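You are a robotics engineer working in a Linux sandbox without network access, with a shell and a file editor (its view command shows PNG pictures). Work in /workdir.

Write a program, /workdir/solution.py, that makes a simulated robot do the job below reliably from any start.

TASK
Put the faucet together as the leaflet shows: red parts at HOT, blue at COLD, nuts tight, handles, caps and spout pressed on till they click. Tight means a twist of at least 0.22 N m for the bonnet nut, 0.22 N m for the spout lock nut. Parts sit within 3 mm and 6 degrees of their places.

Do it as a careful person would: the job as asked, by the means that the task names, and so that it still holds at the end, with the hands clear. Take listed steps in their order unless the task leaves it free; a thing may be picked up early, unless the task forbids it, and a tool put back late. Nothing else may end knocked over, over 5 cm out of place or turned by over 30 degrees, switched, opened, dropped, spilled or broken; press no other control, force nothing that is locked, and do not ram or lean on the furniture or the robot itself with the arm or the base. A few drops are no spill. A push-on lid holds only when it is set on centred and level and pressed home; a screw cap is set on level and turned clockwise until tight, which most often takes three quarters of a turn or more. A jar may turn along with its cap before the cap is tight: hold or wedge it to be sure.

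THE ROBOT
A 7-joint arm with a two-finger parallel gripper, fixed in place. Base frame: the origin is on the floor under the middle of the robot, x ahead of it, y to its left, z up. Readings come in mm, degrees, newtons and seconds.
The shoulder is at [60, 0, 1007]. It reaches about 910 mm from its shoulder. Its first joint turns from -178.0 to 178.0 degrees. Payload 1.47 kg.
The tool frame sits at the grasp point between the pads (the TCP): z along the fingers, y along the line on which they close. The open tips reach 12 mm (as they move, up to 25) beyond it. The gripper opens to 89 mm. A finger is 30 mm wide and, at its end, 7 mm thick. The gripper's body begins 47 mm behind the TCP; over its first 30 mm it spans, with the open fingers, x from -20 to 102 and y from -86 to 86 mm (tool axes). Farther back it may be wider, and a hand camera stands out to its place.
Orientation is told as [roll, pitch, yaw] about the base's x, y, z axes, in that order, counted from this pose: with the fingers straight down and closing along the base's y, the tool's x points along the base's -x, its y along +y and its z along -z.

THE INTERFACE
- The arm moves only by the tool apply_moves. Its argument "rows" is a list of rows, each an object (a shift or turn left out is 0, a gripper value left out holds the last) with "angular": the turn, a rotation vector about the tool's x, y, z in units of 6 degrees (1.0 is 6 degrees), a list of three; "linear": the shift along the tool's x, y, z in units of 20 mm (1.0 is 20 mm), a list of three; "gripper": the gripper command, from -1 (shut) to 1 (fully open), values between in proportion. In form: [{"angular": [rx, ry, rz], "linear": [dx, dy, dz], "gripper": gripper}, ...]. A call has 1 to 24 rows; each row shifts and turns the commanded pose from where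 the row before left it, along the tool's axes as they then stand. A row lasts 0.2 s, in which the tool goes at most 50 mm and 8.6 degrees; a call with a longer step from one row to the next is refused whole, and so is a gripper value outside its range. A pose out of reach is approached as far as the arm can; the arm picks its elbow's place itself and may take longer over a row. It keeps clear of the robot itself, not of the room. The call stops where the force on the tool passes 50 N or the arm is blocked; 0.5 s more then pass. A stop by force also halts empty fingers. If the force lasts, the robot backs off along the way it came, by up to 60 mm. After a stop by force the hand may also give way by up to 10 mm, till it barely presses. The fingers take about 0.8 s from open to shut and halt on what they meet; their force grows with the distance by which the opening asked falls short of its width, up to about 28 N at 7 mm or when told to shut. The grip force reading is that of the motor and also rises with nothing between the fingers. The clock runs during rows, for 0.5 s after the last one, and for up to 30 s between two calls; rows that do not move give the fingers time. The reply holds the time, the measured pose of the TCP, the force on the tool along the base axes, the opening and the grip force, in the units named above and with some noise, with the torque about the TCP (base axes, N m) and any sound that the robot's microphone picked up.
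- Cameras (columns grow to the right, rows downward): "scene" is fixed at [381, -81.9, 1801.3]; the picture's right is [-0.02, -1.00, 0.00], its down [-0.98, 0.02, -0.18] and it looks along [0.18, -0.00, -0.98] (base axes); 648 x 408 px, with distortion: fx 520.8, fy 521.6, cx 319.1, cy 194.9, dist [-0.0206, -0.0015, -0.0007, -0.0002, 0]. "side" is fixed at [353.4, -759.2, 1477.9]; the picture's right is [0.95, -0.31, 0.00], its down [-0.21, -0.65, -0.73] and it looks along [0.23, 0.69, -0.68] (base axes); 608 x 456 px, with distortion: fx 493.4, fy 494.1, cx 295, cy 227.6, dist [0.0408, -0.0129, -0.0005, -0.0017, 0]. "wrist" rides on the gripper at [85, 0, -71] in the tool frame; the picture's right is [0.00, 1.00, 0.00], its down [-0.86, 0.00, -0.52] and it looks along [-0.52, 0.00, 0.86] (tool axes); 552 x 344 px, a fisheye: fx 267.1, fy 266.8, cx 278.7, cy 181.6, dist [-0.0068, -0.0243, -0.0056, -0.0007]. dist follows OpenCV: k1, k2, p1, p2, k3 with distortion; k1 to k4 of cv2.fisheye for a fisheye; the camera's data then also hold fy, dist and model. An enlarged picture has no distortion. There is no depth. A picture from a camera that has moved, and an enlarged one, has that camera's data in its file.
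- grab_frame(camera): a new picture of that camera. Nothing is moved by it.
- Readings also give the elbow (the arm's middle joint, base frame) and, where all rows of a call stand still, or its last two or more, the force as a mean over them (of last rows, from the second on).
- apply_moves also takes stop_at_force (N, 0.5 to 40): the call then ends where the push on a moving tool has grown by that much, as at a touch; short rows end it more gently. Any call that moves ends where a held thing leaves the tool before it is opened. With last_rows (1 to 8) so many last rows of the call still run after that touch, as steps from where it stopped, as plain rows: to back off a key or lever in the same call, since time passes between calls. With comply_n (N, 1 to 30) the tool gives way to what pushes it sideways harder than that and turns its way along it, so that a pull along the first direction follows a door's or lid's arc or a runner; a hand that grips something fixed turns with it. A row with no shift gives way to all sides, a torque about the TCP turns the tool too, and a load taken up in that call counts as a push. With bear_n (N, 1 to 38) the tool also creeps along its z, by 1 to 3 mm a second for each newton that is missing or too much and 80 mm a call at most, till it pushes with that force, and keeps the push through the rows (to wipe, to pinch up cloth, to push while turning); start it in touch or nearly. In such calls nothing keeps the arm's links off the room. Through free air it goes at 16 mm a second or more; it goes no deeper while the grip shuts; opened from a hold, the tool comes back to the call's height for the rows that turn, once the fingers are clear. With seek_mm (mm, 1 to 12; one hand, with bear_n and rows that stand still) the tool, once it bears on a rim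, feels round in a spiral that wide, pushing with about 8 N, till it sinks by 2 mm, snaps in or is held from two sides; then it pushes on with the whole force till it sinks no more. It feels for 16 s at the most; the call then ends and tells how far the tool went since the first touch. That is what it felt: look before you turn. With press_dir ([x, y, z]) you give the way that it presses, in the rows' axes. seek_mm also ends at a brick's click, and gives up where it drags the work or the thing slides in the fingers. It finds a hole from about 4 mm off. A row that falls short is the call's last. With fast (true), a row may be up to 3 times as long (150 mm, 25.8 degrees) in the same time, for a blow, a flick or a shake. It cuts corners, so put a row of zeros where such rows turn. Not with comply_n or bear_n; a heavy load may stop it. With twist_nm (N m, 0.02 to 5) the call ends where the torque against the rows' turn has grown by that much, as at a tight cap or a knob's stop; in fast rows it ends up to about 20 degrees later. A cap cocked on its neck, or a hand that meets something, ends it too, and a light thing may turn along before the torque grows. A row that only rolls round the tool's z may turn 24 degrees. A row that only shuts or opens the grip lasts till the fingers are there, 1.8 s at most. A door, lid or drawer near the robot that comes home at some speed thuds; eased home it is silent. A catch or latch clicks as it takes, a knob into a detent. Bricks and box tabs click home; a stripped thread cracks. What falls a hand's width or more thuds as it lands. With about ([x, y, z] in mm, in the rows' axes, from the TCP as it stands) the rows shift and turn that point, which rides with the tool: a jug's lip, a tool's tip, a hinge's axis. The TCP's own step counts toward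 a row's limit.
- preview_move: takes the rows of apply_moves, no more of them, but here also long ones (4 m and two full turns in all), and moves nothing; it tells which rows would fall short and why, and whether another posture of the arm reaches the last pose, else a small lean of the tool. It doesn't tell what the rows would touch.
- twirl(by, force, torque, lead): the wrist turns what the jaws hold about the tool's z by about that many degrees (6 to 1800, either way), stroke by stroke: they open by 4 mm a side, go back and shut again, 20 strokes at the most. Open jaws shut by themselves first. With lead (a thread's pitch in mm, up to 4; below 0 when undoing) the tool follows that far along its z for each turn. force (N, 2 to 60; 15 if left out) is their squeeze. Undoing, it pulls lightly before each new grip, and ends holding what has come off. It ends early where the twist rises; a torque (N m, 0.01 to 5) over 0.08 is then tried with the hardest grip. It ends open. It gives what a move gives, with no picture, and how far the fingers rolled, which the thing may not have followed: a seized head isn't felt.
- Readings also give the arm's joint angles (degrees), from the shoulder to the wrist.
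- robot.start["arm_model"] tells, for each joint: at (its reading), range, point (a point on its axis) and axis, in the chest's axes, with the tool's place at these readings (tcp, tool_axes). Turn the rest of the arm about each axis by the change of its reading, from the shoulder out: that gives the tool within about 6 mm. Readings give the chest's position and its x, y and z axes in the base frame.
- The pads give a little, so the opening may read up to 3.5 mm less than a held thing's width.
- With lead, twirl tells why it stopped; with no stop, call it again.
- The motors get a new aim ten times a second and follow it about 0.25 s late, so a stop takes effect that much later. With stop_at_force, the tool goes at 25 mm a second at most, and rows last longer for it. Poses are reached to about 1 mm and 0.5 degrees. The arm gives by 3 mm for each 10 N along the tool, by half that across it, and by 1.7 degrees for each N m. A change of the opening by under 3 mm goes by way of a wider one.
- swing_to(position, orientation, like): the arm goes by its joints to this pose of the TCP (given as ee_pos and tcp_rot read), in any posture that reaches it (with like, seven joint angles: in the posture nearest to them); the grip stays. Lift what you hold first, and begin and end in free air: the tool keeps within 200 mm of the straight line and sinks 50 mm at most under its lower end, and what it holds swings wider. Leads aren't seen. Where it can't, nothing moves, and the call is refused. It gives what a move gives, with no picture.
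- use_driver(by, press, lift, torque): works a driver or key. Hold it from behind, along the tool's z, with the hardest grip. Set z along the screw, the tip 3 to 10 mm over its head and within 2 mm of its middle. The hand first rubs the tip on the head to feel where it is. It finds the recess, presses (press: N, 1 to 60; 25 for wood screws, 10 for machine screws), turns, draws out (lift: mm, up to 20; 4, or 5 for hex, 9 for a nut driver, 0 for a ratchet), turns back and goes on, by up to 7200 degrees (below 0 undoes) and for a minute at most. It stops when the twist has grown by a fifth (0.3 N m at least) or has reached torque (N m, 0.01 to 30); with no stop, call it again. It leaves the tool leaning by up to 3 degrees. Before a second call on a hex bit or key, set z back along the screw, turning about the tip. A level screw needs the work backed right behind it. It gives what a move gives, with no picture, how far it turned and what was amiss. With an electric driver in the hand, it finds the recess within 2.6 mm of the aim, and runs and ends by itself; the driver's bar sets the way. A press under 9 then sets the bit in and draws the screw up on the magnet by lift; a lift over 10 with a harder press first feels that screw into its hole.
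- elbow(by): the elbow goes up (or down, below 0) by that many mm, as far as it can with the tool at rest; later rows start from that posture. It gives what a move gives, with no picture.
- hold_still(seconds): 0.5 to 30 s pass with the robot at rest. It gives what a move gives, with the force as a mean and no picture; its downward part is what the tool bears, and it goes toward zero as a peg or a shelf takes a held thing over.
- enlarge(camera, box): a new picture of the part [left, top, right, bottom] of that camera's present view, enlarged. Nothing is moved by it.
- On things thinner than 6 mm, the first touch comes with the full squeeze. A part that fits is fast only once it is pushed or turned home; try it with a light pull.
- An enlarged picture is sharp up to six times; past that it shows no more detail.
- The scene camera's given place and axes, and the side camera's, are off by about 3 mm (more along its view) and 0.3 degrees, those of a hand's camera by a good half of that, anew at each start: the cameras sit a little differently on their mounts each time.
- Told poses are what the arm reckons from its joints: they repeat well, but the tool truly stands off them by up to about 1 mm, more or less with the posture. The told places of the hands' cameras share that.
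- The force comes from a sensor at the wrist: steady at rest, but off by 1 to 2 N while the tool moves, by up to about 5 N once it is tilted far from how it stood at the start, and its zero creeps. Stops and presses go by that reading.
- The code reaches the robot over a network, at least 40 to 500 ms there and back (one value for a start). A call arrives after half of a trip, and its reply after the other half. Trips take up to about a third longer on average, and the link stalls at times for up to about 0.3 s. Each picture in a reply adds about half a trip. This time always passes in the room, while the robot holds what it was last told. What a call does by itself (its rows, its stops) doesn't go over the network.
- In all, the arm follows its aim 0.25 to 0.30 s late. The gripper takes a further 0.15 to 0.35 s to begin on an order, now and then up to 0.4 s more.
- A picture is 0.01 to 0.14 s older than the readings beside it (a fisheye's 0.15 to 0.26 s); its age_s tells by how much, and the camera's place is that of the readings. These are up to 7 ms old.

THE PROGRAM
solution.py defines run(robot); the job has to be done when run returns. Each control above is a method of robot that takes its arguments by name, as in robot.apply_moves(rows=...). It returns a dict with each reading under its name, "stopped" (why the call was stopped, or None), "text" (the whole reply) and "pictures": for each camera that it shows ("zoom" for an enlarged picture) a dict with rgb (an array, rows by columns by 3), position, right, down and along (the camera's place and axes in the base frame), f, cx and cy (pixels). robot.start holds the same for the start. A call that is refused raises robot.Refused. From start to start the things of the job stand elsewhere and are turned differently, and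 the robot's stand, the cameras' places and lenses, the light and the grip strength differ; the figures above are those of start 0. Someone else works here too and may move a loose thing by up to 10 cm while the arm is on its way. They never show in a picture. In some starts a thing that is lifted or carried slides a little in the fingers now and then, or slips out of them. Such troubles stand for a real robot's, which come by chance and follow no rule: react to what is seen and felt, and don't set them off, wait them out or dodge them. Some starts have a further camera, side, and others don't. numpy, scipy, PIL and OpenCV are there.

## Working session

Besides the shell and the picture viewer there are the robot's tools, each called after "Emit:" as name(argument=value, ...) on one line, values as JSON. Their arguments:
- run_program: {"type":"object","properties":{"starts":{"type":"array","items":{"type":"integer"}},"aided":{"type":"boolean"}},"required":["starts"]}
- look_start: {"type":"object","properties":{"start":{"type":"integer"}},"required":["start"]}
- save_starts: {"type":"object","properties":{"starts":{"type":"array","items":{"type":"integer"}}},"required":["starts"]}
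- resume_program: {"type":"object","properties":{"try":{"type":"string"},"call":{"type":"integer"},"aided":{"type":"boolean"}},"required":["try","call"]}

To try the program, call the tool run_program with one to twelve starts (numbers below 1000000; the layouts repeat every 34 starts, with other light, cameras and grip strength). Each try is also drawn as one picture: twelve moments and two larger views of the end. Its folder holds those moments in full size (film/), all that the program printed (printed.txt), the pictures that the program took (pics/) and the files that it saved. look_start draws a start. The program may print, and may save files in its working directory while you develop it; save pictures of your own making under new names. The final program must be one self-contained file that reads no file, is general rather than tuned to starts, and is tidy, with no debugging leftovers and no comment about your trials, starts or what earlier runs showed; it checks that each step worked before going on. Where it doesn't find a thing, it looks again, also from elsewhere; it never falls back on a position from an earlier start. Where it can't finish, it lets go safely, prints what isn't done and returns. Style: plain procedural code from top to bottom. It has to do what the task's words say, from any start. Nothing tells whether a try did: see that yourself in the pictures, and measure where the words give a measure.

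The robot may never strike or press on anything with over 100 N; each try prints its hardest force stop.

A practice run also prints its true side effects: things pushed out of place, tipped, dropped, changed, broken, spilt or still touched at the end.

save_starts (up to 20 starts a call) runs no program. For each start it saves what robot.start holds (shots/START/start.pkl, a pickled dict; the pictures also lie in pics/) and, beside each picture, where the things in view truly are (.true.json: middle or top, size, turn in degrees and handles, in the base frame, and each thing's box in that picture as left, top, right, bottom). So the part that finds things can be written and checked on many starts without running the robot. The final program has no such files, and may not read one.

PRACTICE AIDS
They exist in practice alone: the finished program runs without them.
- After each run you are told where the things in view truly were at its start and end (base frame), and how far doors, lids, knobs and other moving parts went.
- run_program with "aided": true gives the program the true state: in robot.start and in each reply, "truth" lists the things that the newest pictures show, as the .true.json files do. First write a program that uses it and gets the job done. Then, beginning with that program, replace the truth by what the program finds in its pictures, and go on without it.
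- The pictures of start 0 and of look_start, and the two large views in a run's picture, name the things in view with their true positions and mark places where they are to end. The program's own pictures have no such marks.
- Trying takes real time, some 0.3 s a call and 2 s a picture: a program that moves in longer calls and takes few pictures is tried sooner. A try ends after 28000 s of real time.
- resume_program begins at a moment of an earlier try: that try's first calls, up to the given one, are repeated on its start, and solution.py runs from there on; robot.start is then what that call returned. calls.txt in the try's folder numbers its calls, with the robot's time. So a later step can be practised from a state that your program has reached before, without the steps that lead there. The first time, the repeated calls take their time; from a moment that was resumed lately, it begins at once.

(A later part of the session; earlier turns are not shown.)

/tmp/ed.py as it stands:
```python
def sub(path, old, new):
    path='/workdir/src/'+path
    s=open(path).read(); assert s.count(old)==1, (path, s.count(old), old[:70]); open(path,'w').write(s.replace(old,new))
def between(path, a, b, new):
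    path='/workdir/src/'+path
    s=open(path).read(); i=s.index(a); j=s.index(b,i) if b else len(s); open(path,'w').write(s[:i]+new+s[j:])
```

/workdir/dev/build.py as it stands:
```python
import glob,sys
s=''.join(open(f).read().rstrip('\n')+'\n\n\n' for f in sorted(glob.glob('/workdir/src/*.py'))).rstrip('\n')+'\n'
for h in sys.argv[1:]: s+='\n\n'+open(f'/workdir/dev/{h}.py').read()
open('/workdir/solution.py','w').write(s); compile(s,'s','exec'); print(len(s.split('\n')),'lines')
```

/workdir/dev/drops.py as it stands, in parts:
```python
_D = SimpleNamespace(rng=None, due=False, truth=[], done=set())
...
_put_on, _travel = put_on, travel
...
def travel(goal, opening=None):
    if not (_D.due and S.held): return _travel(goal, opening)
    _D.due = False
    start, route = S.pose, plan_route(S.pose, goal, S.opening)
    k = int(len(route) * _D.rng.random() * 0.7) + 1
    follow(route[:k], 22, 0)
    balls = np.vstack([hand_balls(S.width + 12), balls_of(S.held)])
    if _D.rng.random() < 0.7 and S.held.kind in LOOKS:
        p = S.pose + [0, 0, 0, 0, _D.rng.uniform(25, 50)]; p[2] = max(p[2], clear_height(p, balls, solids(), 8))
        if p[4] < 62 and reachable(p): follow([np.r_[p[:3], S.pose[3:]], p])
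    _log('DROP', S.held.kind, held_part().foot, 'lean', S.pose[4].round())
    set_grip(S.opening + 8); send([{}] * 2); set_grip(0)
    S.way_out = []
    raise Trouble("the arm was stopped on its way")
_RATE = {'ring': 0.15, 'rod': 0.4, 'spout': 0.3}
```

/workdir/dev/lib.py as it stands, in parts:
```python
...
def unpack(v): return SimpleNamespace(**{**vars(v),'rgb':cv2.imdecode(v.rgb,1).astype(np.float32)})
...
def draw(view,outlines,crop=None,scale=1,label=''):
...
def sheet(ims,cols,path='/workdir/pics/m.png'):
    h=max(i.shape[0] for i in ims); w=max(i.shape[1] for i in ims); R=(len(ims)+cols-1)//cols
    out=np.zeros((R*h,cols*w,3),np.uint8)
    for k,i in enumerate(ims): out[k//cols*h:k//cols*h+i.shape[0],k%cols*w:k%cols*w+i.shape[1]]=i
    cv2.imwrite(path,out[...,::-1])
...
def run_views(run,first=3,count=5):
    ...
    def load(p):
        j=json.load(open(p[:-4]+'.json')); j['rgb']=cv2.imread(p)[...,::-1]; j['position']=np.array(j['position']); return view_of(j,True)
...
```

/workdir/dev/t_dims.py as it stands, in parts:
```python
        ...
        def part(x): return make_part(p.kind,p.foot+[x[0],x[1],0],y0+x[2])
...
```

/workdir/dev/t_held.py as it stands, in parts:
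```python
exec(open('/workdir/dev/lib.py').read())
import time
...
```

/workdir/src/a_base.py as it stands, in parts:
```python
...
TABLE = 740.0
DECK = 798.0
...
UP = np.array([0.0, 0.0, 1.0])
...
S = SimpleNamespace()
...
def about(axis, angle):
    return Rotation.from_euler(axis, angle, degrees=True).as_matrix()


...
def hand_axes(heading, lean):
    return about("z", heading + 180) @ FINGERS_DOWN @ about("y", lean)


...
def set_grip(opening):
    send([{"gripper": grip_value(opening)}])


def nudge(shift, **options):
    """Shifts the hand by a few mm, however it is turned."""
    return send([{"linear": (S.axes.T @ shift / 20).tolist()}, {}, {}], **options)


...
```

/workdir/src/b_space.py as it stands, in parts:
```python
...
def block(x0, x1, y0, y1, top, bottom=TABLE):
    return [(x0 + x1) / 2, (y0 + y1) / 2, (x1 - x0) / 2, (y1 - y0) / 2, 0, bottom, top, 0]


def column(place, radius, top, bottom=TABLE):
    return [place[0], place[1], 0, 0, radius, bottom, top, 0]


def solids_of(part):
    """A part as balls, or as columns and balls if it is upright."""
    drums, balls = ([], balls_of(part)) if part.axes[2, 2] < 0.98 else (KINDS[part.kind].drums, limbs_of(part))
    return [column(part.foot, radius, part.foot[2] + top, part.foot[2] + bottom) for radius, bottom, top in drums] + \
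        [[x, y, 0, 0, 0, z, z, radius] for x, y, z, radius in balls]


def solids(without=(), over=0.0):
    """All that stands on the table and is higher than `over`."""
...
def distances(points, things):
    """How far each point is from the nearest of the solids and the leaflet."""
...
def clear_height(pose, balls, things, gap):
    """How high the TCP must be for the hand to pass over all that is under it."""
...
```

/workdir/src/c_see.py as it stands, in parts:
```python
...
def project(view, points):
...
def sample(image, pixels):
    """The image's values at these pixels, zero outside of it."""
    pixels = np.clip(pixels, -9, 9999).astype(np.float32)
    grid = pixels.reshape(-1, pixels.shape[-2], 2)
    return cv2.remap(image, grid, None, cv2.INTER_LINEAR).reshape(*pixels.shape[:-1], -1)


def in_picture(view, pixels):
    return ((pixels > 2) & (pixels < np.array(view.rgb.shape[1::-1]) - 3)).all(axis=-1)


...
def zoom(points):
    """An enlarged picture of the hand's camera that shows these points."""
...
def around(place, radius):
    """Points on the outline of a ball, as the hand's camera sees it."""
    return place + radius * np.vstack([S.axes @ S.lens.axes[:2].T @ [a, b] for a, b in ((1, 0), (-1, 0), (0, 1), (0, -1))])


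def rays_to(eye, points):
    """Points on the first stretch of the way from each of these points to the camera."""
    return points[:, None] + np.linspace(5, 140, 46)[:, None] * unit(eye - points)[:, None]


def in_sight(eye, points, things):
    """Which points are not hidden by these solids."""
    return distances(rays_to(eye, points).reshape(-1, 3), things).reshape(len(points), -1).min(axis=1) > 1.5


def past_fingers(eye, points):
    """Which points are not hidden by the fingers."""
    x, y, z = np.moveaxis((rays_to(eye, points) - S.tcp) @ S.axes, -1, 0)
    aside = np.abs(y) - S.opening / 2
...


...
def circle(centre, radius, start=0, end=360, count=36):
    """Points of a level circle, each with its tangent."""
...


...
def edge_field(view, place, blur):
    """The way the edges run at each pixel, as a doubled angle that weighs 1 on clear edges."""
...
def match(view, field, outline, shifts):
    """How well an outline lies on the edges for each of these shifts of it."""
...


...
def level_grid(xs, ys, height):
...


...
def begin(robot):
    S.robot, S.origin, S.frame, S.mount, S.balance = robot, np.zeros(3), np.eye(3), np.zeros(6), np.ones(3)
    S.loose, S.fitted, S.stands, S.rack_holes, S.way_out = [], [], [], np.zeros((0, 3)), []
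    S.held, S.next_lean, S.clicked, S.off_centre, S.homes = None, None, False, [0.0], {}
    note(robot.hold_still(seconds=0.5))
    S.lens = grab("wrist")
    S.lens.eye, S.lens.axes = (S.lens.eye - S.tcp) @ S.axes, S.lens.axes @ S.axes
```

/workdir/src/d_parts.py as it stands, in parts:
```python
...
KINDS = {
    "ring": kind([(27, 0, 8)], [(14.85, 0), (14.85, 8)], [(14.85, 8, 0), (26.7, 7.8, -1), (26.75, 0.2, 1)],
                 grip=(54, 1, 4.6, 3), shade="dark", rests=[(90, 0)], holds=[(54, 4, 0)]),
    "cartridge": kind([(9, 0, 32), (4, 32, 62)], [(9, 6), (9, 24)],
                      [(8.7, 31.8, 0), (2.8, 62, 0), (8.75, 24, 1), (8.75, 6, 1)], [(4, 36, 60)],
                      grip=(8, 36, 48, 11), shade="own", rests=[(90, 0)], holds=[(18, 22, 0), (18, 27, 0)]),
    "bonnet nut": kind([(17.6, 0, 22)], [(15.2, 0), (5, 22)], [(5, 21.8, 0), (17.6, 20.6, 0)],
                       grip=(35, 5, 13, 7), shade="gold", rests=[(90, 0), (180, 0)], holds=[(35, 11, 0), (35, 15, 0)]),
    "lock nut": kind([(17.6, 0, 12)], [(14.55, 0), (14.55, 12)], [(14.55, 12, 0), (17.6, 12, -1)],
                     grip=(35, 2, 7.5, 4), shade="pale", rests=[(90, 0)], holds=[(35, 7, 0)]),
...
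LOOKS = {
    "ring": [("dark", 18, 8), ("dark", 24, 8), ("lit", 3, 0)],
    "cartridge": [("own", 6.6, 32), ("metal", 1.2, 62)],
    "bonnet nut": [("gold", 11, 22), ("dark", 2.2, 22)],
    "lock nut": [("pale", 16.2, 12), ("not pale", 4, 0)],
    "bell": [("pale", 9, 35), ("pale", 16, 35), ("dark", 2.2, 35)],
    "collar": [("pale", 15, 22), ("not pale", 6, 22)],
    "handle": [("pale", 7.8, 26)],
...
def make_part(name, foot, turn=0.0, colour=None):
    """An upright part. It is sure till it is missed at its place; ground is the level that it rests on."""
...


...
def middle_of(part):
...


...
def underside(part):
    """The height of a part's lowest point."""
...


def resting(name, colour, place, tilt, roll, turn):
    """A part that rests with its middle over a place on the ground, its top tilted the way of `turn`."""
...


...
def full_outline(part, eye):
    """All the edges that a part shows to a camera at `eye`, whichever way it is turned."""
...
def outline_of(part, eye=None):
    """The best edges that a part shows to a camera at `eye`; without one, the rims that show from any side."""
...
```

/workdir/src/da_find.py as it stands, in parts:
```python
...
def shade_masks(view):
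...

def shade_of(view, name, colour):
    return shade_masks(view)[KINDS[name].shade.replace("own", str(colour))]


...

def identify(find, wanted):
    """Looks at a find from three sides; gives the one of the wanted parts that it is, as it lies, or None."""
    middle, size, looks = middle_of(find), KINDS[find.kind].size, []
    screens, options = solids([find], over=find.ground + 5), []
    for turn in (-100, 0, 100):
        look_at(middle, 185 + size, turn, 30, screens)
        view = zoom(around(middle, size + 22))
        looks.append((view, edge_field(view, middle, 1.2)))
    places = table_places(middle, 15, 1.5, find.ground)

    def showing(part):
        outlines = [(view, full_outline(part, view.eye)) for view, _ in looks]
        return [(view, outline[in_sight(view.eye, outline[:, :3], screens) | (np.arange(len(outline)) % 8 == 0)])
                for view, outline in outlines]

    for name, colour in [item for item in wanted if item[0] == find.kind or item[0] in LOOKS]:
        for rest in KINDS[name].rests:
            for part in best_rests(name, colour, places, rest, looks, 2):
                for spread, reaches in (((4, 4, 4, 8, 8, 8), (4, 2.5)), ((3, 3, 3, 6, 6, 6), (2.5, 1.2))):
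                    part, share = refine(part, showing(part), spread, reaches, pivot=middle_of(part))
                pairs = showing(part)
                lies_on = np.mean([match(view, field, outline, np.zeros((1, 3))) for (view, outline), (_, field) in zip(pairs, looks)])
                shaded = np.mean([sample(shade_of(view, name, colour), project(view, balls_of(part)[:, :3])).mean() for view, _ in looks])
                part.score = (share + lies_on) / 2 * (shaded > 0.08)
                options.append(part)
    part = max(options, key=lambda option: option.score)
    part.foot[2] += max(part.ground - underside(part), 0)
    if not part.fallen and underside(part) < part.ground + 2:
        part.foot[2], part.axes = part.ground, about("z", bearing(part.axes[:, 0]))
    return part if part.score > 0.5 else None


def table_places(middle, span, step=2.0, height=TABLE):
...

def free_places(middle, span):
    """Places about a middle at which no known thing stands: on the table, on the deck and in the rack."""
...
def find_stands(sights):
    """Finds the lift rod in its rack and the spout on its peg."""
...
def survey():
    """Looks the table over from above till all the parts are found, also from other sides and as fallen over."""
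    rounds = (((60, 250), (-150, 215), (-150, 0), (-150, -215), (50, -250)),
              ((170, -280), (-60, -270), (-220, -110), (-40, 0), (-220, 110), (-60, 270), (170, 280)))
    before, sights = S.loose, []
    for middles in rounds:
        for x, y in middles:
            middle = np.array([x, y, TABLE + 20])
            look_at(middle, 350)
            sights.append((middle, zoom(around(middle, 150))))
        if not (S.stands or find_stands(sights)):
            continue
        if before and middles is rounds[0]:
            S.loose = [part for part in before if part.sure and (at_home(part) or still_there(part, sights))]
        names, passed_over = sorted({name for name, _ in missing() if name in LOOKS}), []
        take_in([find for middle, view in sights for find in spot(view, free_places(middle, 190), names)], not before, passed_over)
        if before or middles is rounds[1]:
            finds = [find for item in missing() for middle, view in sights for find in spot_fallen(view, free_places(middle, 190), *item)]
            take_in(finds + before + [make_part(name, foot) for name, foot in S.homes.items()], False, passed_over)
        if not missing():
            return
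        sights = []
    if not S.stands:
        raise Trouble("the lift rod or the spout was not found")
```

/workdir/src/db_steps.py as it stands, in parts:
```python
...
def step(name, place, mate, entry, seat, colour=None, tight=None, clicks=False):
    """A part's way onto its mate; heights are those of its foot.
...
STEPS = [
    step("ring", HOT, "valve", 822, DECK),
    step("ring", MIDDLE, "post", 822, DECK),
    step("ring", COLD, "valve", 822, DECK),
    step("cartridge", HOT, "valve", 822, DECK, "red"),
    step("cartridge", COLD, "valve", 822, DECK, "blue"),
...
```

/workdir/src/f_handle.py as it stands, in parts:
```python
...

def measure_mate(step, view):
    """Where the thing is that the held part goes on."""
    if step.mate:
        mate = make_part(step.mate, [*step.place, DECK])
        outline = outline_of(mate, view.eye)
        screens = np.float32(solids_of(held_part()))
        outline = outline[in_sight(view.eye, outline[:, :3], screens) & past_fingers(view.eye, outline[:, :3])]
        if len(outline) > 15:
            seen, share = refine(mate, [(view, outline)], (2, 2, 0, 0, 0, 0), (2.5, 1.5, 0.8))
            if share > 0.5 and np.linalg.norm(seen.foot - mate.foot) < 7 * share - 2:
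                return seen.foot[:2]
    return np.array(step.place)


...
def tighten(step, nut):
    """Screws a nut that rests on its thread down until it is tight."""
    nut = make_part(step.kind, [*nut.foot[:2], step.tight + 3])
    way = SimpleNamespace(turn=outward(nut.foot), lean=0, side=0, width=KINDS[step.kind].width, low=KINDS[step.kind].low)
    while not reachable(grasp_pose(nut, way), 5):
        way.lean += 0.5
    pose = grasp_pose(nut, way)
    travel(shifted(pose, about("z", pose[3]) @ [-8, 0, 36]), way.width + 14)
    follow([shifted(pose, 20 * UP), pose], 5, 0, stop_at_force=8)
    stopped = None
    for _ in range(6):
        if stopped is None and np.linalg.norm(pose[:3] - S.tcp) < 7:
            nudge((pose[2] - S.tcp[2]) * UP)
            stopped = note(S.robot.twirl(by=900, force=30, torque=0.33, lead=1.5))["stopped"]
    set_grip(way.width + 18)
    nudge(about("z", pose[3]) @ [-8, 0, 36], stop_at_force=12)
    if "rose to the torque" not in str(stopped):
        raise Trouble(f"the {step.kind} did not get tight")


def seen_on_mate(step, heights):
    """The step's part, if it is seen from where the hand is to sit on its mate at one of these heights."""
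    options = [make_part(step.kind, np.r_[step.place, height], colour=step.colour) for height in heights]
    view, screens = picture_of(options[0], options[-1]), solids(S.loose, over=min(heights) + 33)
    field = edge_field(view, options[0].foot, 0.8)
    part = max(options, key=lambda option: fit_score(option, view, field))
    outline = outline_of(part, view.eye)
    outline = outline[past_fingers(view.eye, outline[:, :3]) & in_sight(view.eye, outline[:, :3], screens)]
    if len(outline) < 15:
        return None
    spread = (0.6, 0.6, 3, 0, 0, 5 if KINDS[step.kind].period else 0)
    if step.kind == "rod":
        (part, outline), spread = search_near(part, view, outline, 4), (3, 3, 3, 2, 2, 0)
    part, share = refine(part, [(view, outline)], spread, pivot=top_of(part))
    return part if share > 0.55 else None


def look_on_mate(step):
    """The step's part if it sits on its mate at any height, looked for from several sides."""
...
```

View /workdir/pics/m.png

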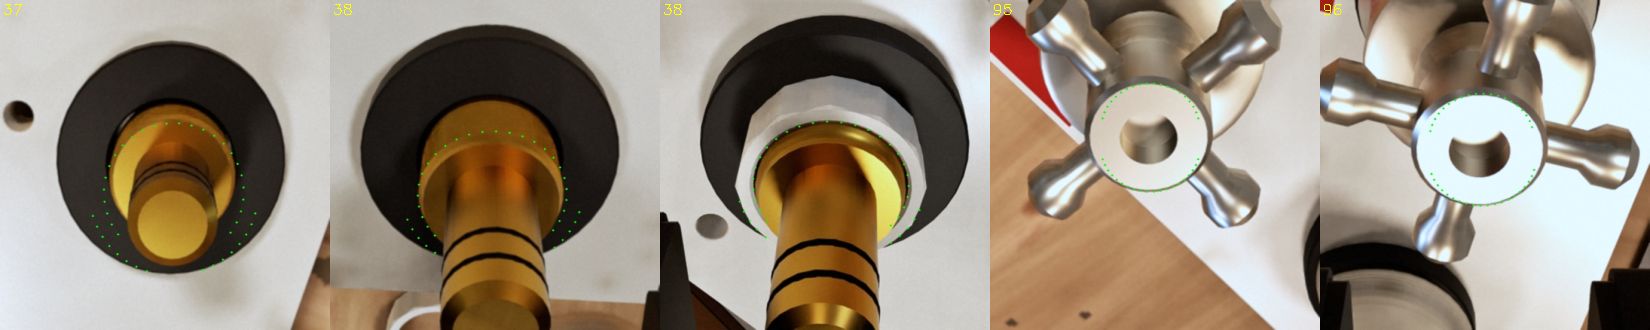

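```bash
cd /workdir; cat > /tmp/m1.py <<'E'
exec(open('dev/lib.py').read())
import collections
G=collections.defaultdict(list)
PRO={'ring':('dark',21,8),'cartridge':('own',6.6,32),'bonnet nut':('gold',15.5,21),'lock nut':('pale',16.2,12),'bell':('pale',13,35),'collar':('pale',12,22),'handle':('pale',7.8,26),'cap':('own',6,14)}
for f in sorted(glob.glob('/workdir/runs/03[134]_*/fits.pkl')):
    fits=pickle.load(open(f,'rb'))['fits']; prev=None
    for x in fits:
        if x['who']=='seen_on_mate':
            v=unpack(x['view']); p=SimpleNamespace(**{'fallen':False,**vars(x['seen'])}); S.tcp,S.axes,S.opening=x['tcp'],x['axes'],x['opening']
            ol=outline_of(p,v.eye); ol=ol[past_fingers(v.eye,ol[:,:3])]
            m=match(v,edge_field(v,p.foot,0.8),ol,np.zeros((1,3)))[0]; sh=1
            if p.kind in PRO:
                s,r,z=PRO[p.kind]; pts=circle(p.foot+z*UP,r,count=16)[:,:3]; pts=pts[past_fingers(v.eye,pts)]
                sh=sample(shade_masks(v)[s.replace('own',str(p.colour))],project(v,pts)).mean()
            G[p.kind,prev in('fitted','measure_mate')].append((round(x['share'],2),round(float(m),2),round(float(sh),2)))
        prev=x['who']
for k in sorted(G):
    v=np.array(G[k])
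    if k[1]: print(k,len(v),'min',np.sort(v,0)[:3].T.tolist(),'med',np.median(v,0))
    else: print('     ',k,len(v),sorted(G[k],reverse=True)[:7])
E
python3 /tmp/m1.py | sed 's/np.float64//g' | cut -c1-260; grep -h 'fingers rolled' runs/034_start4/log.txt | cut -c1-170
cat > /tmp/m2.py <<'E'
exec(open('dev/lib.py').read())
V=run_views('034_start3',3,400)
old=V[:5]
same=[(k,j) for k,v in enumerate(V[5:],5) for j,o in enumerate(old) if np.linalg.norm(v.eye-o.eye)<8]
print(same)
ims=[]
for k,j in same[5:10]:
    v,o=V[k],old[j]; mid=np.array([(60, 250), (-150, 215), (-150, 0), (-150, -215), (50, -250)][j])
    g=level_grid(mid[0]+np.arange(160,-160,-1.),mid[1]+np.arange(160,-160,-1.),752)
    a,b=[sample(cv2.GaussianBlur(w.rgb,(0,0),1.5),project(w,g)) for w in (v,o)]
    d=np.linalg.norm(np.sqrt(a*255+200)-np.sqrt(b*255+200),axis=2)
    ims.append(np.vstack([np.clip(a,0,255),np.dstack([np.clip(d*4,0,255)]*3)]).astype(np.uint8))
sheet(ims,5)
E
python3 /tmp/m2.py
```

```text
      ('bell', False) 9 [((0.49), 0.2, 0.25), ((0.43), 0.1, 0.34), ((0.39), 0.16, 0.19), ((0.38), 0.01, 0.19), ((0.33), 0.13, 0.12), ((0.31), 0.07, 0.12), ((0.28), -0.01, 0.44)]
('bell', True) 38 min [[0.87, 0.88, 0.88], [0.57, 0.58, 0.59], [0.31, 0.31, 0.44]] med [0.95 0.67 0.74]
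      ('bonnet nut', False) 3 [((0.46), 0.19, 0.19), ((0.38), 0.21, 0.19), ((0.36), 0.12, 0.14)]
('bonnet nut', True) 38 min [[0.84, 0.86, 0.86], [0.41, 0.43, 0.43], [0.79, 0.88, 0.88]] med [0.92 0.53 1.  ]
      ('cap', False) 20 [((0.62), 0.71, 0.0), ((0.62), 0.5, 0.0), ((0.6), 0.5, 0.0), ((0.6), 0.49, 0.0), ((0.6), 0.32, 0.0), ((0.5), 0.5, 0.0), ((0.42), 0.46, 0.0)]
('cap', True) 30 min [[0.95, 0.95, 0.98], [0.83, 0.84, 0.84], [1.0, 1.0, 1.0]] med [1.   0.88 1.  ]
      ('cartridge', False) 9 [((0.55), 0.29, 0.0), ((0.47), 0.17, 0.06), ((0.44), 0.26, 0.0), ((0.4), 0.34, 0.0), ((0.34), 0.13, 0.06), ((0.32), 0.18, 0.0), ((0.31), 0.1, 0.29)]
('cartridge', True) 38 min [[0.63, 0.65, 0.68], [0.48, 0.48, 0.52], [0.75, 0.75, 0.75]] med [0.78 0.64 0.75]
      ('collar', False) 6 [((0.46), 0.22, 0.61), ((0.43), 0.46, 0.19), ((0.41), 0.4, 0.0), ((0.4), 0.29, 0.81), ((0.36), 0.47, 0.0), ((0.36), 0.33, 0.62)]
('collar', True) 19 min [[0.87, 0.87, 0.93], [0.46, 0.49, 0.5], [0.19, 0.25, 0.38]] med [0.96 0.58 0.44]
      ('handle', False) 24 [((0.34), 0.11, 0.5), ((0.34), 0.01, 0.75), ((0.32), 0.02, 0.81), ((0.3), 0.0, 0.88), ((0.3), -0.05, 0.76), ((0.29), 0.04, 0.19), ((0.26), 0.02, 0.75)]
('handle', True) 37 min [[0.74, 0.76, 0.78], [0.62, 0.63, 0.63], [0.2, 0.47, 0.5]] med [0.83 0.67 1.  ]
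      ('lock nut', False) 10 [((0.92), 0.65, 0.81), ((0.61), 0.37, 0.0), ((0.57), 0.56, 0.0), ((0.47), 0.28, 0.0), ((0.42), 0.28, 0.19), ((0.39), 0.27, 0.0), ((0.39), 0.26, 0.12)]
('lock nut', True) 18 min [[0.53, 0.83, 0.86], [0.52, 0.52, 0.54], [0.75, 0.75, 0.75]] med [0.92 0.6  0.81]
      ('ring', False) 21 [((0.45), 0.5, 0.0), ((0.32), 0.46, 0.0), ((0.3), 0.43, 0.0), ((0.3), 0.27, 0.19), ((0.29), 0.36, 0.12), ((0.28), 0.29, 0.19), ((0.26), 0.33, 0.36)]
('ring', True) 59 min [[0.57, 0.59, 0.6], [0.6, 0.61, 0.62], [0.81, 0.81, 0.81]] med [0.71 0.73 0.94]
      ('rod', False) 27 [((0.68), 0.22, 1.0), ((0.65), 0.22, 1.0), ((0.62), 0.22, 1.0), ((0.6), 0.19, 1.0), ((0.59), 0.1, 1.0), ((0.58), 0.2, 1.0), ((0.55), 0.22, 1.0)]
('rod', True) 14 min [[0.22, 0.6, 0.63], [0.0, 0.27, 0.27], [1.0, 1.0, 1.0]] med [0.84 0.34 1.  ]
('spout', True) 10 min [[0.61, 0.64, 0.7], [0.48, 0.51, 0.53], [1.0, 1.0, 1.0]] med [0.83 0.58 1.  ]
   295     ~ ['fingers rolled: 900.0', 'strokes: 7'] F [-0.2 -0.8  0.3] open 53.2 pose [ -0.5 100.4 841.6   2.   -0.8]
   324     ~ ['fingers rolled: 186.0', 'strokes: 4', 'stopped: the twist at the wrist rose to the torque asked for'] F [ 0.1 -0.5  0.2] open 52.5 pose [ -0.8 100.2 843.4 
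   421     ~ ['fingers rolled: 900.0', 'strokes: 6'] F [ 0.1 -0.8  0.7] open 53.2 pose [  -0.7 -102.8  841.6  162.    -0.1]
   459     ~ ['fingers rolled: 183.0', 'strokes: 4', 'stopped: the twist at the wrist rose to the torque asked for'] F [ 0.1 -0.8  0.6] open 52.5 pose [  -0.3 -103.   843
   555     ~ ['fingers rolled: 900.0', 'strokes: 6'] F [-0.1 -0.8  0.4] open 53.2 pose [ -0.5  -1.3 833.1 172.2  -0.1]
   622     ~ ['fingers rolled: 900.0', 'strokes: 6'] F [-0.2 -0.8  0.2] open 53.2 pose [ -0.1  -1.1 832.9 171.8  -0.3]
   662     ~ ['fingers rolled: 320.0', 'strokes: 4', 'stopped: the twist at the wrist rose to the torque asked for'] F [-0.1 -1.1  0.5] open 52.0 pose [  -0.2   -1.   833
[(17, 0), (18, 1), (19, 2), (20, 3), (21, 4), (45, 0), (46, 1), (47, 2), (48, 3), (49, 4), (66, 0), (67, 1), (68, 2), (69, 3), (70, 4), (84, 0), (85, 1), (86, 2), (87, 3), (88, 4)]
```

View /workdir/pics/m.png

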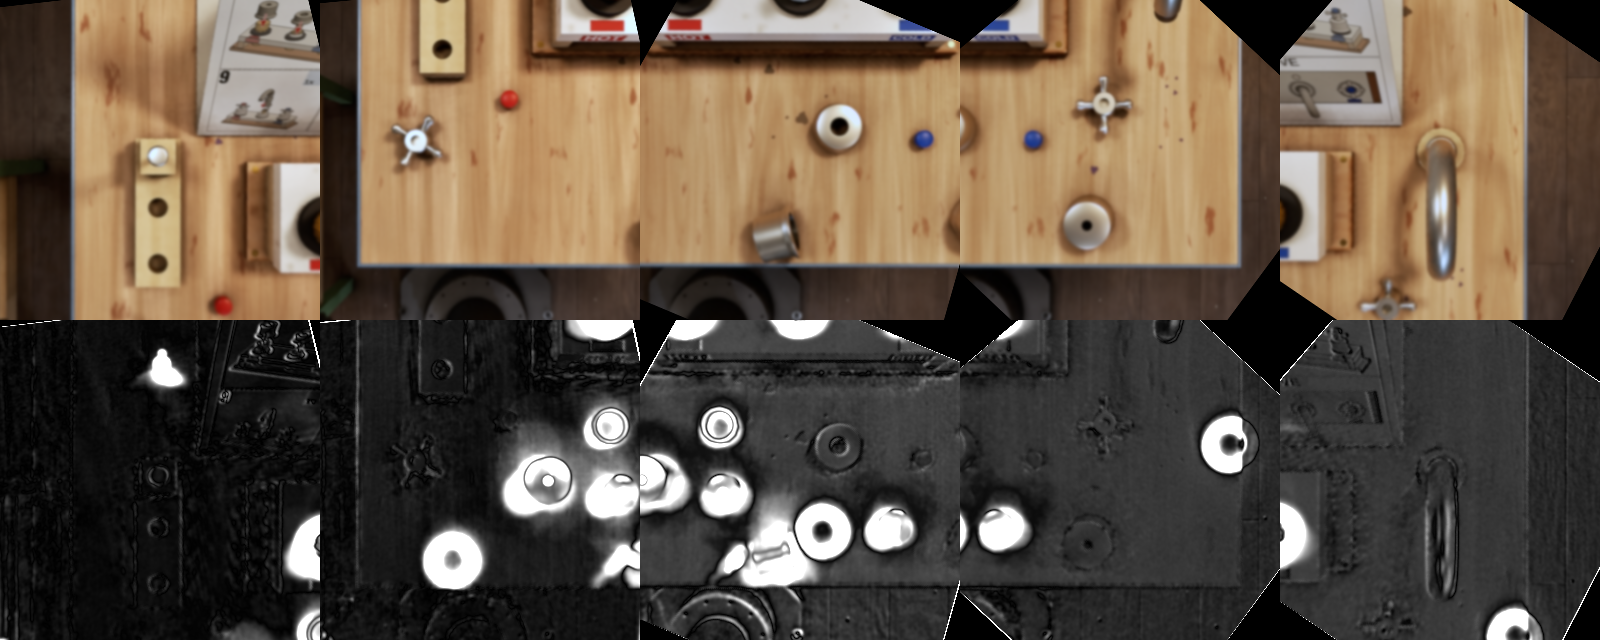

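```bash
cd /workdir; cat > /tmp/e4.py <<'E'
exec(open('/tmp/ed.py').read())
between('da_find.py','def shade_of(','def identify(','''def novelty(view, places):
    """How unlike both the bare ground and the first look at the table each of these places is, from 0 to 1."""
    first = min(S.backdrop, key=lambda other: np.linalg.norm(other.eye - view.eye))
    pixels = [project(look, places + 9 * UP) for look in (view, first)]
    now, then = (np.log(sample(cv2.GaussianBlur(look.rgb, (0, 0), 1.5), at)[0:].reshape(-1, 3) + 20) for look, at in zip((view, first), pixels))
    shown, on_deck = in_picture(view, pixels[0]), places[:, 2:] > TABLE + 20
    bare = np.where(on_deck, now.max(axis=0) - 0.15, np.median(now[shown], axis=0))
    misses = np.array([now - then - np.median((now - then)[shown], axis=0), now - bare])
    unlike = np.hypot(4.3 * misses.std(axis=2), 0.8 * misses.mean(axis=2)).min(axis=0)
    return np.clip((unlike - 0.35) / 0.6, 0, 1) * shown


def spot_fallen(view, places, name, colour):
    """Guesses at where a part has fallen: the patches, among these places, that show something new."""
    weights, reach, found = novelty(view, places), KINDS[name].size + 8, []
    places, weights = places[weights > 0], weights[weights > 0]
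    weights = weights * (distances(rays_to(view.eye, places + 9 * UP).reshape(-1, 3), solids(over=TABLE + 1)[3:])
                         .reshape(len(places), -1).min(axis=1) > 5) if len(places) else weights
    while weights.sum() > 10 and len(found) < 3:
        seeds = places[weights > weights.max() / 2][::5]
        place = max(seeds, key=lambda seed: weights[np.linalg.norm(places - seed, axis=1) < 0.7 * reach].sum())
        for _ in range(3):
            near = (np.linalg.norm(places - place, axis=1) < reach) & (places[:, 2] == place[2])
            place = np.r_[np.average(places[near, :2], axis=0, weights=weights[near] + 1e-6), place[2]]
        found.append(resting(name, colour, place, *KINDS[name].rests[1], 0))
        found[-1].score = weights[near].sum() / (weights[near].sum() + 20)
        weights = weights * ~near
    return found


def shade_of(view, name, colour):
    return shade_masks(view)[KINDS[name].shade.replace("own", str(colour))]


''')
E
python3 /tmp/e4.py; cat > dev/t_fallen.py <<'E'
exec(open('/workdir/dev/lib.py').read())
import time
MID=[(60, 250), (-150, 215), (-150, 0), (-150, -215), (50, -250)]
def case(run,which,nfit,name,colour=None):
    V=run_views(run,3,400); S.backdrop=V[:5]
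    ks=[k for k in range(5,len(V)-4) if all(np.linalg.norm(V[k+j].eye-V[j].eye)<12 for j in range(5))]
    k=ks[which]
    S.stands=[block(60 - 130, 60 + 19, 250 - 22.5, 250 + 22.5, 763), block(60 - 17, 60 + 18, 250 - 17, 250 + 17, 791), column((55,-250), 24, 748), column((55,-250), 9, 771)]
    S.fitted=[make_part(s.kind, np.r_[s.place, s.end], colour=s.colour) for s in STEPS[:nfit]]
    S.loose=[]; t=time.time()
    finds=[f for j in range(5) for f in spot_fallen(V[k+j],free_places(np.r_[MID[j],760],190),name,colour)]
    print(run,which,name,[(middle_of(f)[:2].round().astype(int).tolist(),int(f.ground),round(float(f.score),2)) for f in sorted(finds,key=lambda f:-f.score)[:7]],'%.1fs'%(time.time()-t))
case('034_start3',1,8,'bell'); print(' true -228 22')
case('034_start1',1,10,'collar'); print(' true -110 -53; lock nut -184 68')
case('034_start1',2,12,'handle'); print(' none; cap -158 -148')
case('034_start2',0,5,'bonnet nut'); print(' true -116 80')
case('034_start7',0,0,'ring'); print(' none')
case('034_start6',4,10,'collar'); print(' true -111 -8')
case('034_start2',3,13,'cap','red'); print(' true -63 64')
E
python3 dev/t_fallen.py
```

```text
034_start3 1 bell [([-232, 22], 740, 0.93), ([-228, 42], 740, 0.88), ([-109, -336], 740, 0.63), ([-113, -336], 740, 0.6), ([10, 131], 798, 0.57), ([-256, 244], 740, 0.49), ([19, -127], 798, 0.33)] 0.2s
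 true -228 22
034_start1 1 collar [([-106, -59], 740, 0.94), ([-104, -62], 740, 0.92), ([-184, 64], 740, 0.8), ([-182, 65], 740, 0.77), ([-30, -90], 798, 0.47), ([-27, -119], 798, 0.31)] 0.2s
 true -110 -53; lock nut -184 68
034_start1 2 handle [([-184, 63], 740, 0.8), ([-158, -150], 740, 0.78), ([-183, 65], 740, 0.77), ([-158, -152], 740, 0.75), ([-148, -338], 740, 0.61), ([168, -339], 740, 0.55), ([-66, -338], 740, 0.51)] 0.3s
 none; cap -158 -148
034_start2 0 bonnet nut [([-119, 82], 740, 0.94), ([-120, 80], 740, 0.93), ([-68, 68], 740, 0.82), ([-67, 64], 740, 0.79), ([-67, 71], 740, 0.76), ([-157, 62], 740, 0.66), ([-157, 62], 740, 0.66)] 0.2s
 true -116 80
034_start7 0 ring [([3, 342], 740, 0.68), ([-12, 341], 740, 0.52)] 0.1s
 none
034_start6 4 collar [([-109, -9], 740, 0.94), ([-110, -33], 740, 0.57), ([-259, -280], 740, 0.55), ([-38, 103], 798, 0.32)] 0.2s
 true -111 -8
034_start2 3 cap [([-67, 70], 740, 0.81), ([-67, 65], 740, 0.79), ([-65, 70], 740, 0.75), ([-22, 125], 798, 0.45), ([-24, -81], 798, 0.4), ([-42, 99], 798, 0.34), ([4, 133], 798, 0.32)] 0.3s
 true -63 64
```

```bash
cd /workdir; cat > /tmp/m3.py <<'E'
exec(open('dev/lib.py').read())
ims=[]
for run,kind in (('034_start4','handle'),('034_start1','collar'),('034_start1','cap')):
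    fits=pickle.load(open(f'runs/{run}/fits.pkl','rb'))['fits']
    x=[x for x in fits if x['who']=='identify' and x['seen'] and x['seen'].kind==kind][-2 if kind=='collar' else 0]
    for v in x['views'][:2]:
        v=unpack(v); ims.append(draw(v,[full_outline(x['seen'],v.eye)],[90,90,462,462],scale=1.0))
sheet(ims,3)
E
python3 /tmp/m3.py
```

```text
(no output)
```

View /workdir/pics/m.png

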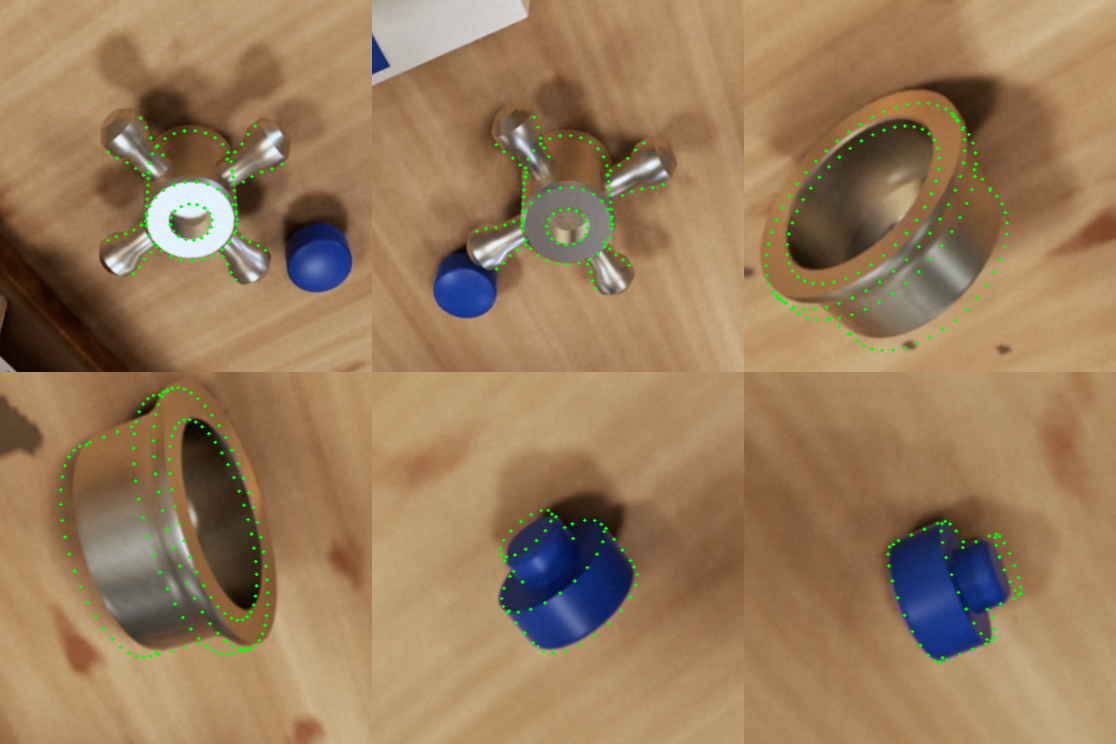

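```bash
cd /workdir; cat > /tmp/e5.py <<'E'
exec(open('/tmp/ed.py').read())
between('da_find.py','def novelty(','def shade_of(','''def novelty(view, places):
    """How unlike both the bare ground and the first look at the table each of these places is, from 0 to 1."""
    first, points = min(S.backdrop, key=lambda other: np.linalg.norm(other.eye - view.eye)), places + 9 * UP
    now, then = (np.log(sample(cv2.GaussianBlur(look.rgb, (0, 0), 1.5), project(look, points[:, None]))[:, 0] + 20) for look in (view, first))
    shown = in_picture(view, project(view, points))
    bare = np.where(places[:, 2:] == DECK, now.max(axis=0) - 0.15, np.median(now[shown], axis=0))
    misses = np.array([now - then - np.median((now - then)[shown], axis=0), now - bare])
    unlike = np.hypot(4.3 * misses.std(axis=2), 0.8 * misses.mean(axis=2)).min(axis=0)
    weights, known = np.clip((unlike - 0.35) / 0.6, 0, 1) * shown, [solid for part in S.loose + S.fitted for solid in solids_of(part)]
    if known and weights.any():
        weights[weights > 0] *= in_sight(view.eye, points[weights > 0], np.float32(known), 5)
    return weights


def spot_fallen(view, places, name, colour):
    """Guesses at where a part has fallen: the patches, among these places, that show something new."""
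    weights, reach, found = novelty(view, places), KINDS[name].size + 8, []
    places, weights = places[weights > 0], weights[weights > 0]
    while weights.sum() > 10 and len(found) < 3:
        seeds = places[weights > weights.max() / 2][::5]
        place = max(seeds, key=lambda seed: weights[np.linalg.norm(places - seed, axis=1) < 0.7 * reach].sum())
        for _ in range(3):
            near = (np.linalg.norm(places - place, axis=1) < reach) & (places[:, 2] == place[2])
            place = np.r_[np.average(places[near, :2], axis=0, weights=weights[near] + 1e-6), place[2]]
        found.append(resting(name, colour, place, *KINDS[name].rests[1], 0))
        found[-1].score = weights[near].sum() / (weights[near].sum() + 20)
        weights = weights * ~near
    return found


''')
sub('c_see.py','''def in_sight(eye, points, things):
    """Which points are not hidden by these solids."""
    return distances(rays_to(eye, points).reshape(-1, 3), things).reshape(len(points), -1).min(axis=1) > 1.5''','''def in_sight(eye, points, things, gap=1.5):
    """Which points are not hidden by these solids."""
    return distances(rays_to(eye, points).reshape(-1, 3), things).reshape(len(points), -1).min(axis=1) > gap''')
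sub('da_find.py','''        view = zoom(around(middle, size + 22))''','''        view = zoom(around(middle, 1.25 * size + 18))''')
sub('da_find.py','table_places(middle, 15, 1.5, find.ground)','table_places(middle, 13 + size / 4, 1.2 + size / 80, find.ground)')
sub('da_find.py','''                part.score = (share + lies_on) / 2 * (shaded > 0.08)
''','''                height = underside(part) - part.ground
                part.score = (share + lies_on) / 2 * (shaded > 0.08) - max(0, -(height + 2) / 12, (height - 2) / 80)
''')
sub('da_find.py','return part if part.score > 0.5 else None','return part if part.score > 0.47 else None')
sub('da_find.py','''        if not (S.stands or find_stands(sights)):
            continue
''','''        S.backdrop = S.backdrop or [view for _, view in sights]
        if not (S.stands or find_stands(sights)):
            continue
''')
sub('c_see.py','S.loose, S.fitted, S.stands, S.rack_holes, S.way_out = [], [], [], np.zeros((0, 3)), []','S.loose, S.fitted, S.stands, S.rack_holes, S.way_out, S.backdrop = [], [], [], np.zeros((0, 3)), [], []')
sub('d_parts.py','"collar": [("pale", 15, 22)','"collar": [("pale", 12.5, 22)')
sub('d_parts.py','"ring": [("dark", 18, 8), ("dark", 24, 8)','"ring": [("dark", 24, 8), ("dark", 18, 8)')
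sub('f_handle.py','''    return part if share > 0.55 else None


def look_on_mate''','''    shaded = 0.55
    if step.kind in LOOKS:
        shade, radius, height = LOOKS[step.kind][0]
        probes = circle(part.foot + height * UP, radius, count=16)[:, :3]
        shaded = sample(shade_masks(view)[shade.replace("own", str(step.colour))], project(view, probes)).mean()
    return part if share + 0.4 * shaded > 0.78 else None


def look_on_mate''')
sub('f_handle.py','''    set_grip(way.width + 18)
    nudge(about("z", pose[3]) @ [-8, 0, 36], stop_at_force=12)
    if "rose to the torque" not in str(stopped):''','''    tight = "rose to the torque" in str(stopped) and S.opening > way.width + 10
    set_grip(way.width + 18)
    nudge(about("z", pose[3]) @ [-8, 0, 36], stop_at_force=12)
    if not tight:''')
E
python3 /tmp/e5.py; python3 dev/t_fallen.py | cut -c1-150; sed -i "s/s,r,z=PRO\[p.kind\]; pts=circle(p.foot+z\*UP,r,count=16)\[:,:3\]; pts=pts\[past_fingers(v.eye,pts)\]/s,r,z=LOOKS[p.kind][0]; pts=circle(p.foot+z*UP,r,count=16)[:,:3]/; s/append((round(x\['share'\],2),round(float(m),2),round(float(sh),2)))/append((round(float(x['share']+0.4*sh),2),))/" /tmp/m1.py; python3 /tmp/m1.py | cut -c1-110; grep -h 'rose to the torque' runs/03[134]*/log.txt | grep -o 'open [0-9.]*' | sort -k2 -n | sed -n '1,4p;$p' | tr '\n' ' '
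python3 - <<'E'
s=open('/workdir/dev/drops.py').read()
s=s.replace("    k = int(len(route) * _D.rng.random() * 0.7) + 1\n","""    ok = [k + 1 for k, p in enumerate(route) for f in [p[:3] + hand_axes(*p[3:]) @ S.held.foot] if -195 < f[0] and abs(f[1]) < 265 and (f[2] < 800 or S.held.kind not in LOOKS or _D.rng.random() < 0.1)]
    if not ok: return _travel(goal, opening)
    k = ok[int(len(ok) * _D.rng.random() * 0.8)]
""").replace("_D.rng.random() < 0.7 and","_D.rng.random() < 0.9 and").replace("uniform(25, 50)","uniform(35, 55)").replace("_RATE = {'ring': 0.15, 'rod': 0.4, 'spout': 0.3}","_RATE = {'ring': 0.0, 'rod': 0.6, 'spout': 0.6, 'cartridge': 0.4, 'cap': 0.4, 'bonnet nut': 0.1, 'lock nut': 0.2, 'collar': 0.1}").replace("if p[4] < 62 and","p[4] = min(p[4], 60); p[2] = max(p[2], clear_height(p, balls, solids(), 8))\n        if")
open('/workdir/dev/drops.py','w').write(s)
E
python3 dev/build.py hooks drops
```

```text
034_start3 1 bell [([-232, 22], 740, 0.93), ([-228, 42], 740, 0.88), ([-109, -336], 740, 0.63), ([-113, -336], 740, 0.6), ([10, 131], 798, 0.57), ([-2
 true -228 22
034_start1 1 collar [([-106, -59], 740, 0.94), ([-104, -62], 740, 0.92), ([-184, 64], 740, 0.8), ([-182, 65], 740, 0.77), ([-30, -90], 798, 0.47), ([-
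 true -110 -53; lock nut -184 68
034_start1 2 handle [([-184, 63], 740, 0.8), ([-158, -150], 740, 0.78), ([-183, 65], 740, 0.77), ([-158, -152], 740, 0.75), ([-148, -338], 740, 0.61),
 none; cap -158 -148
034_start2 0 bonnet nut [([-119, 82], 740, 0.94), ([-120, 80], 740, 0.93), ([-68, 68], 740, 0.82), ([-67, 64], 740, 0.79), ([-67, 71], 740, 0.76), ([-
 true -116 80
034_start7 0 ring [([3, 342], 740, 0.68), ([-12, 341], 740, 0.52)] 0.2s
 none
034_start6 4 collar [([-109, -9], 740, 0.94), ([-110, -33], 740, 0.57), ([-259, -280], 740, 0.55), ([-38, 103], 798, 0.32)] 0.2s
 true -111 -8
034_start2 3 cap [([-67, 70], 740, 0.81), ([-67, 65], 740, 0.79), ([-65, 70], 740, 0.75), ([-22, 125], 798, 0.45), ([-24, -81], 798, 0.4), ([-42, 99],
 true -63 64
      ('bell', False) 9 [(0.54,), (0.48,), (0.45,), (0.43,), (0.41,), (0.39,), (0.36,)]
('bell', True) 38 min [[1.06, 1.06, 1.07]] med [1.2]
      ('bonnet nut', False) 3 [(0.54,), (0.48,), (0.44,)]
('bonnet nut', True) 38 min [[1.18, 1.21, 1.24]] med [1.32]
      ('cap', False) 20 [(0.62,), (0.62,), (0.6,), (0.6,), (0.6,), (0.5,), (0.42,)]
('cap', True) 30 min [[1.35, 1.35, 1.38]] med [1.4]
      ('cartridge', False) 9 [(0.55,), (0.49,), (0.44,), (0.43,), (0.4,), (0.36,), (0.32,)]
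('cartridge', True) 38 min [[0.95, 0.96, 0.98]] med [1.09]
      ('collar', False) 6 [(0.73,), (0.69,), (0.56,), (0.51,), (0.41,), (0.41,)]
('collar', True) 19 min [[1.03, 1.04, 1.09]] med [1.15]
      ('handle', False) 24 [(0.65,), (0.65,), (0.64,), (0.64,), (0.61,), (0.6,), (0.59,)]
('handle', True) 37 min [[0.94, 0.98, 0.98]] med [1.23]
      ('lock nut', False) 10 [(1.24,), (0.61,), (0.57,), (0.49,), (0.47,), (0.44,), (0.39,)]
('lock nut', True) 18 min [[0.83, 1.16, 1.16]] med [1.23]
      ('ring', False) 21 [(0.45,), (0.38,), (0.35,), (0.35,), (0.35,), (0.34,), (0.33,)]
('ring', True) 59 min [[0.92, 0.93, 0.94]] med [1.08]
      ('rod', False) 27 [(1.08,), (1.05,), (1.02,), (1.0,), (0.99,), (0.98,), (0.95,)]
('rod', True) 14 min [[0.62, 1.0, 1.03]] med [1.24]
('spout', True) 10 min [[1.01, 1.04, 1.1]] med [1.23]
open 42.8 open 51.8 open 51.9 open 52.0 open 54.5 1850 lines
```

```bash
cd /workdir; sed -i 's/    shaded = 0.55$/    shaded = 0.6/; s/share + 0.4 \* shaded > 0.78/share + 0.4 * shaded > 0.8/' src/f_handle.py; python3 dev/build.py hooks drops
```

```text
1850 lines
```

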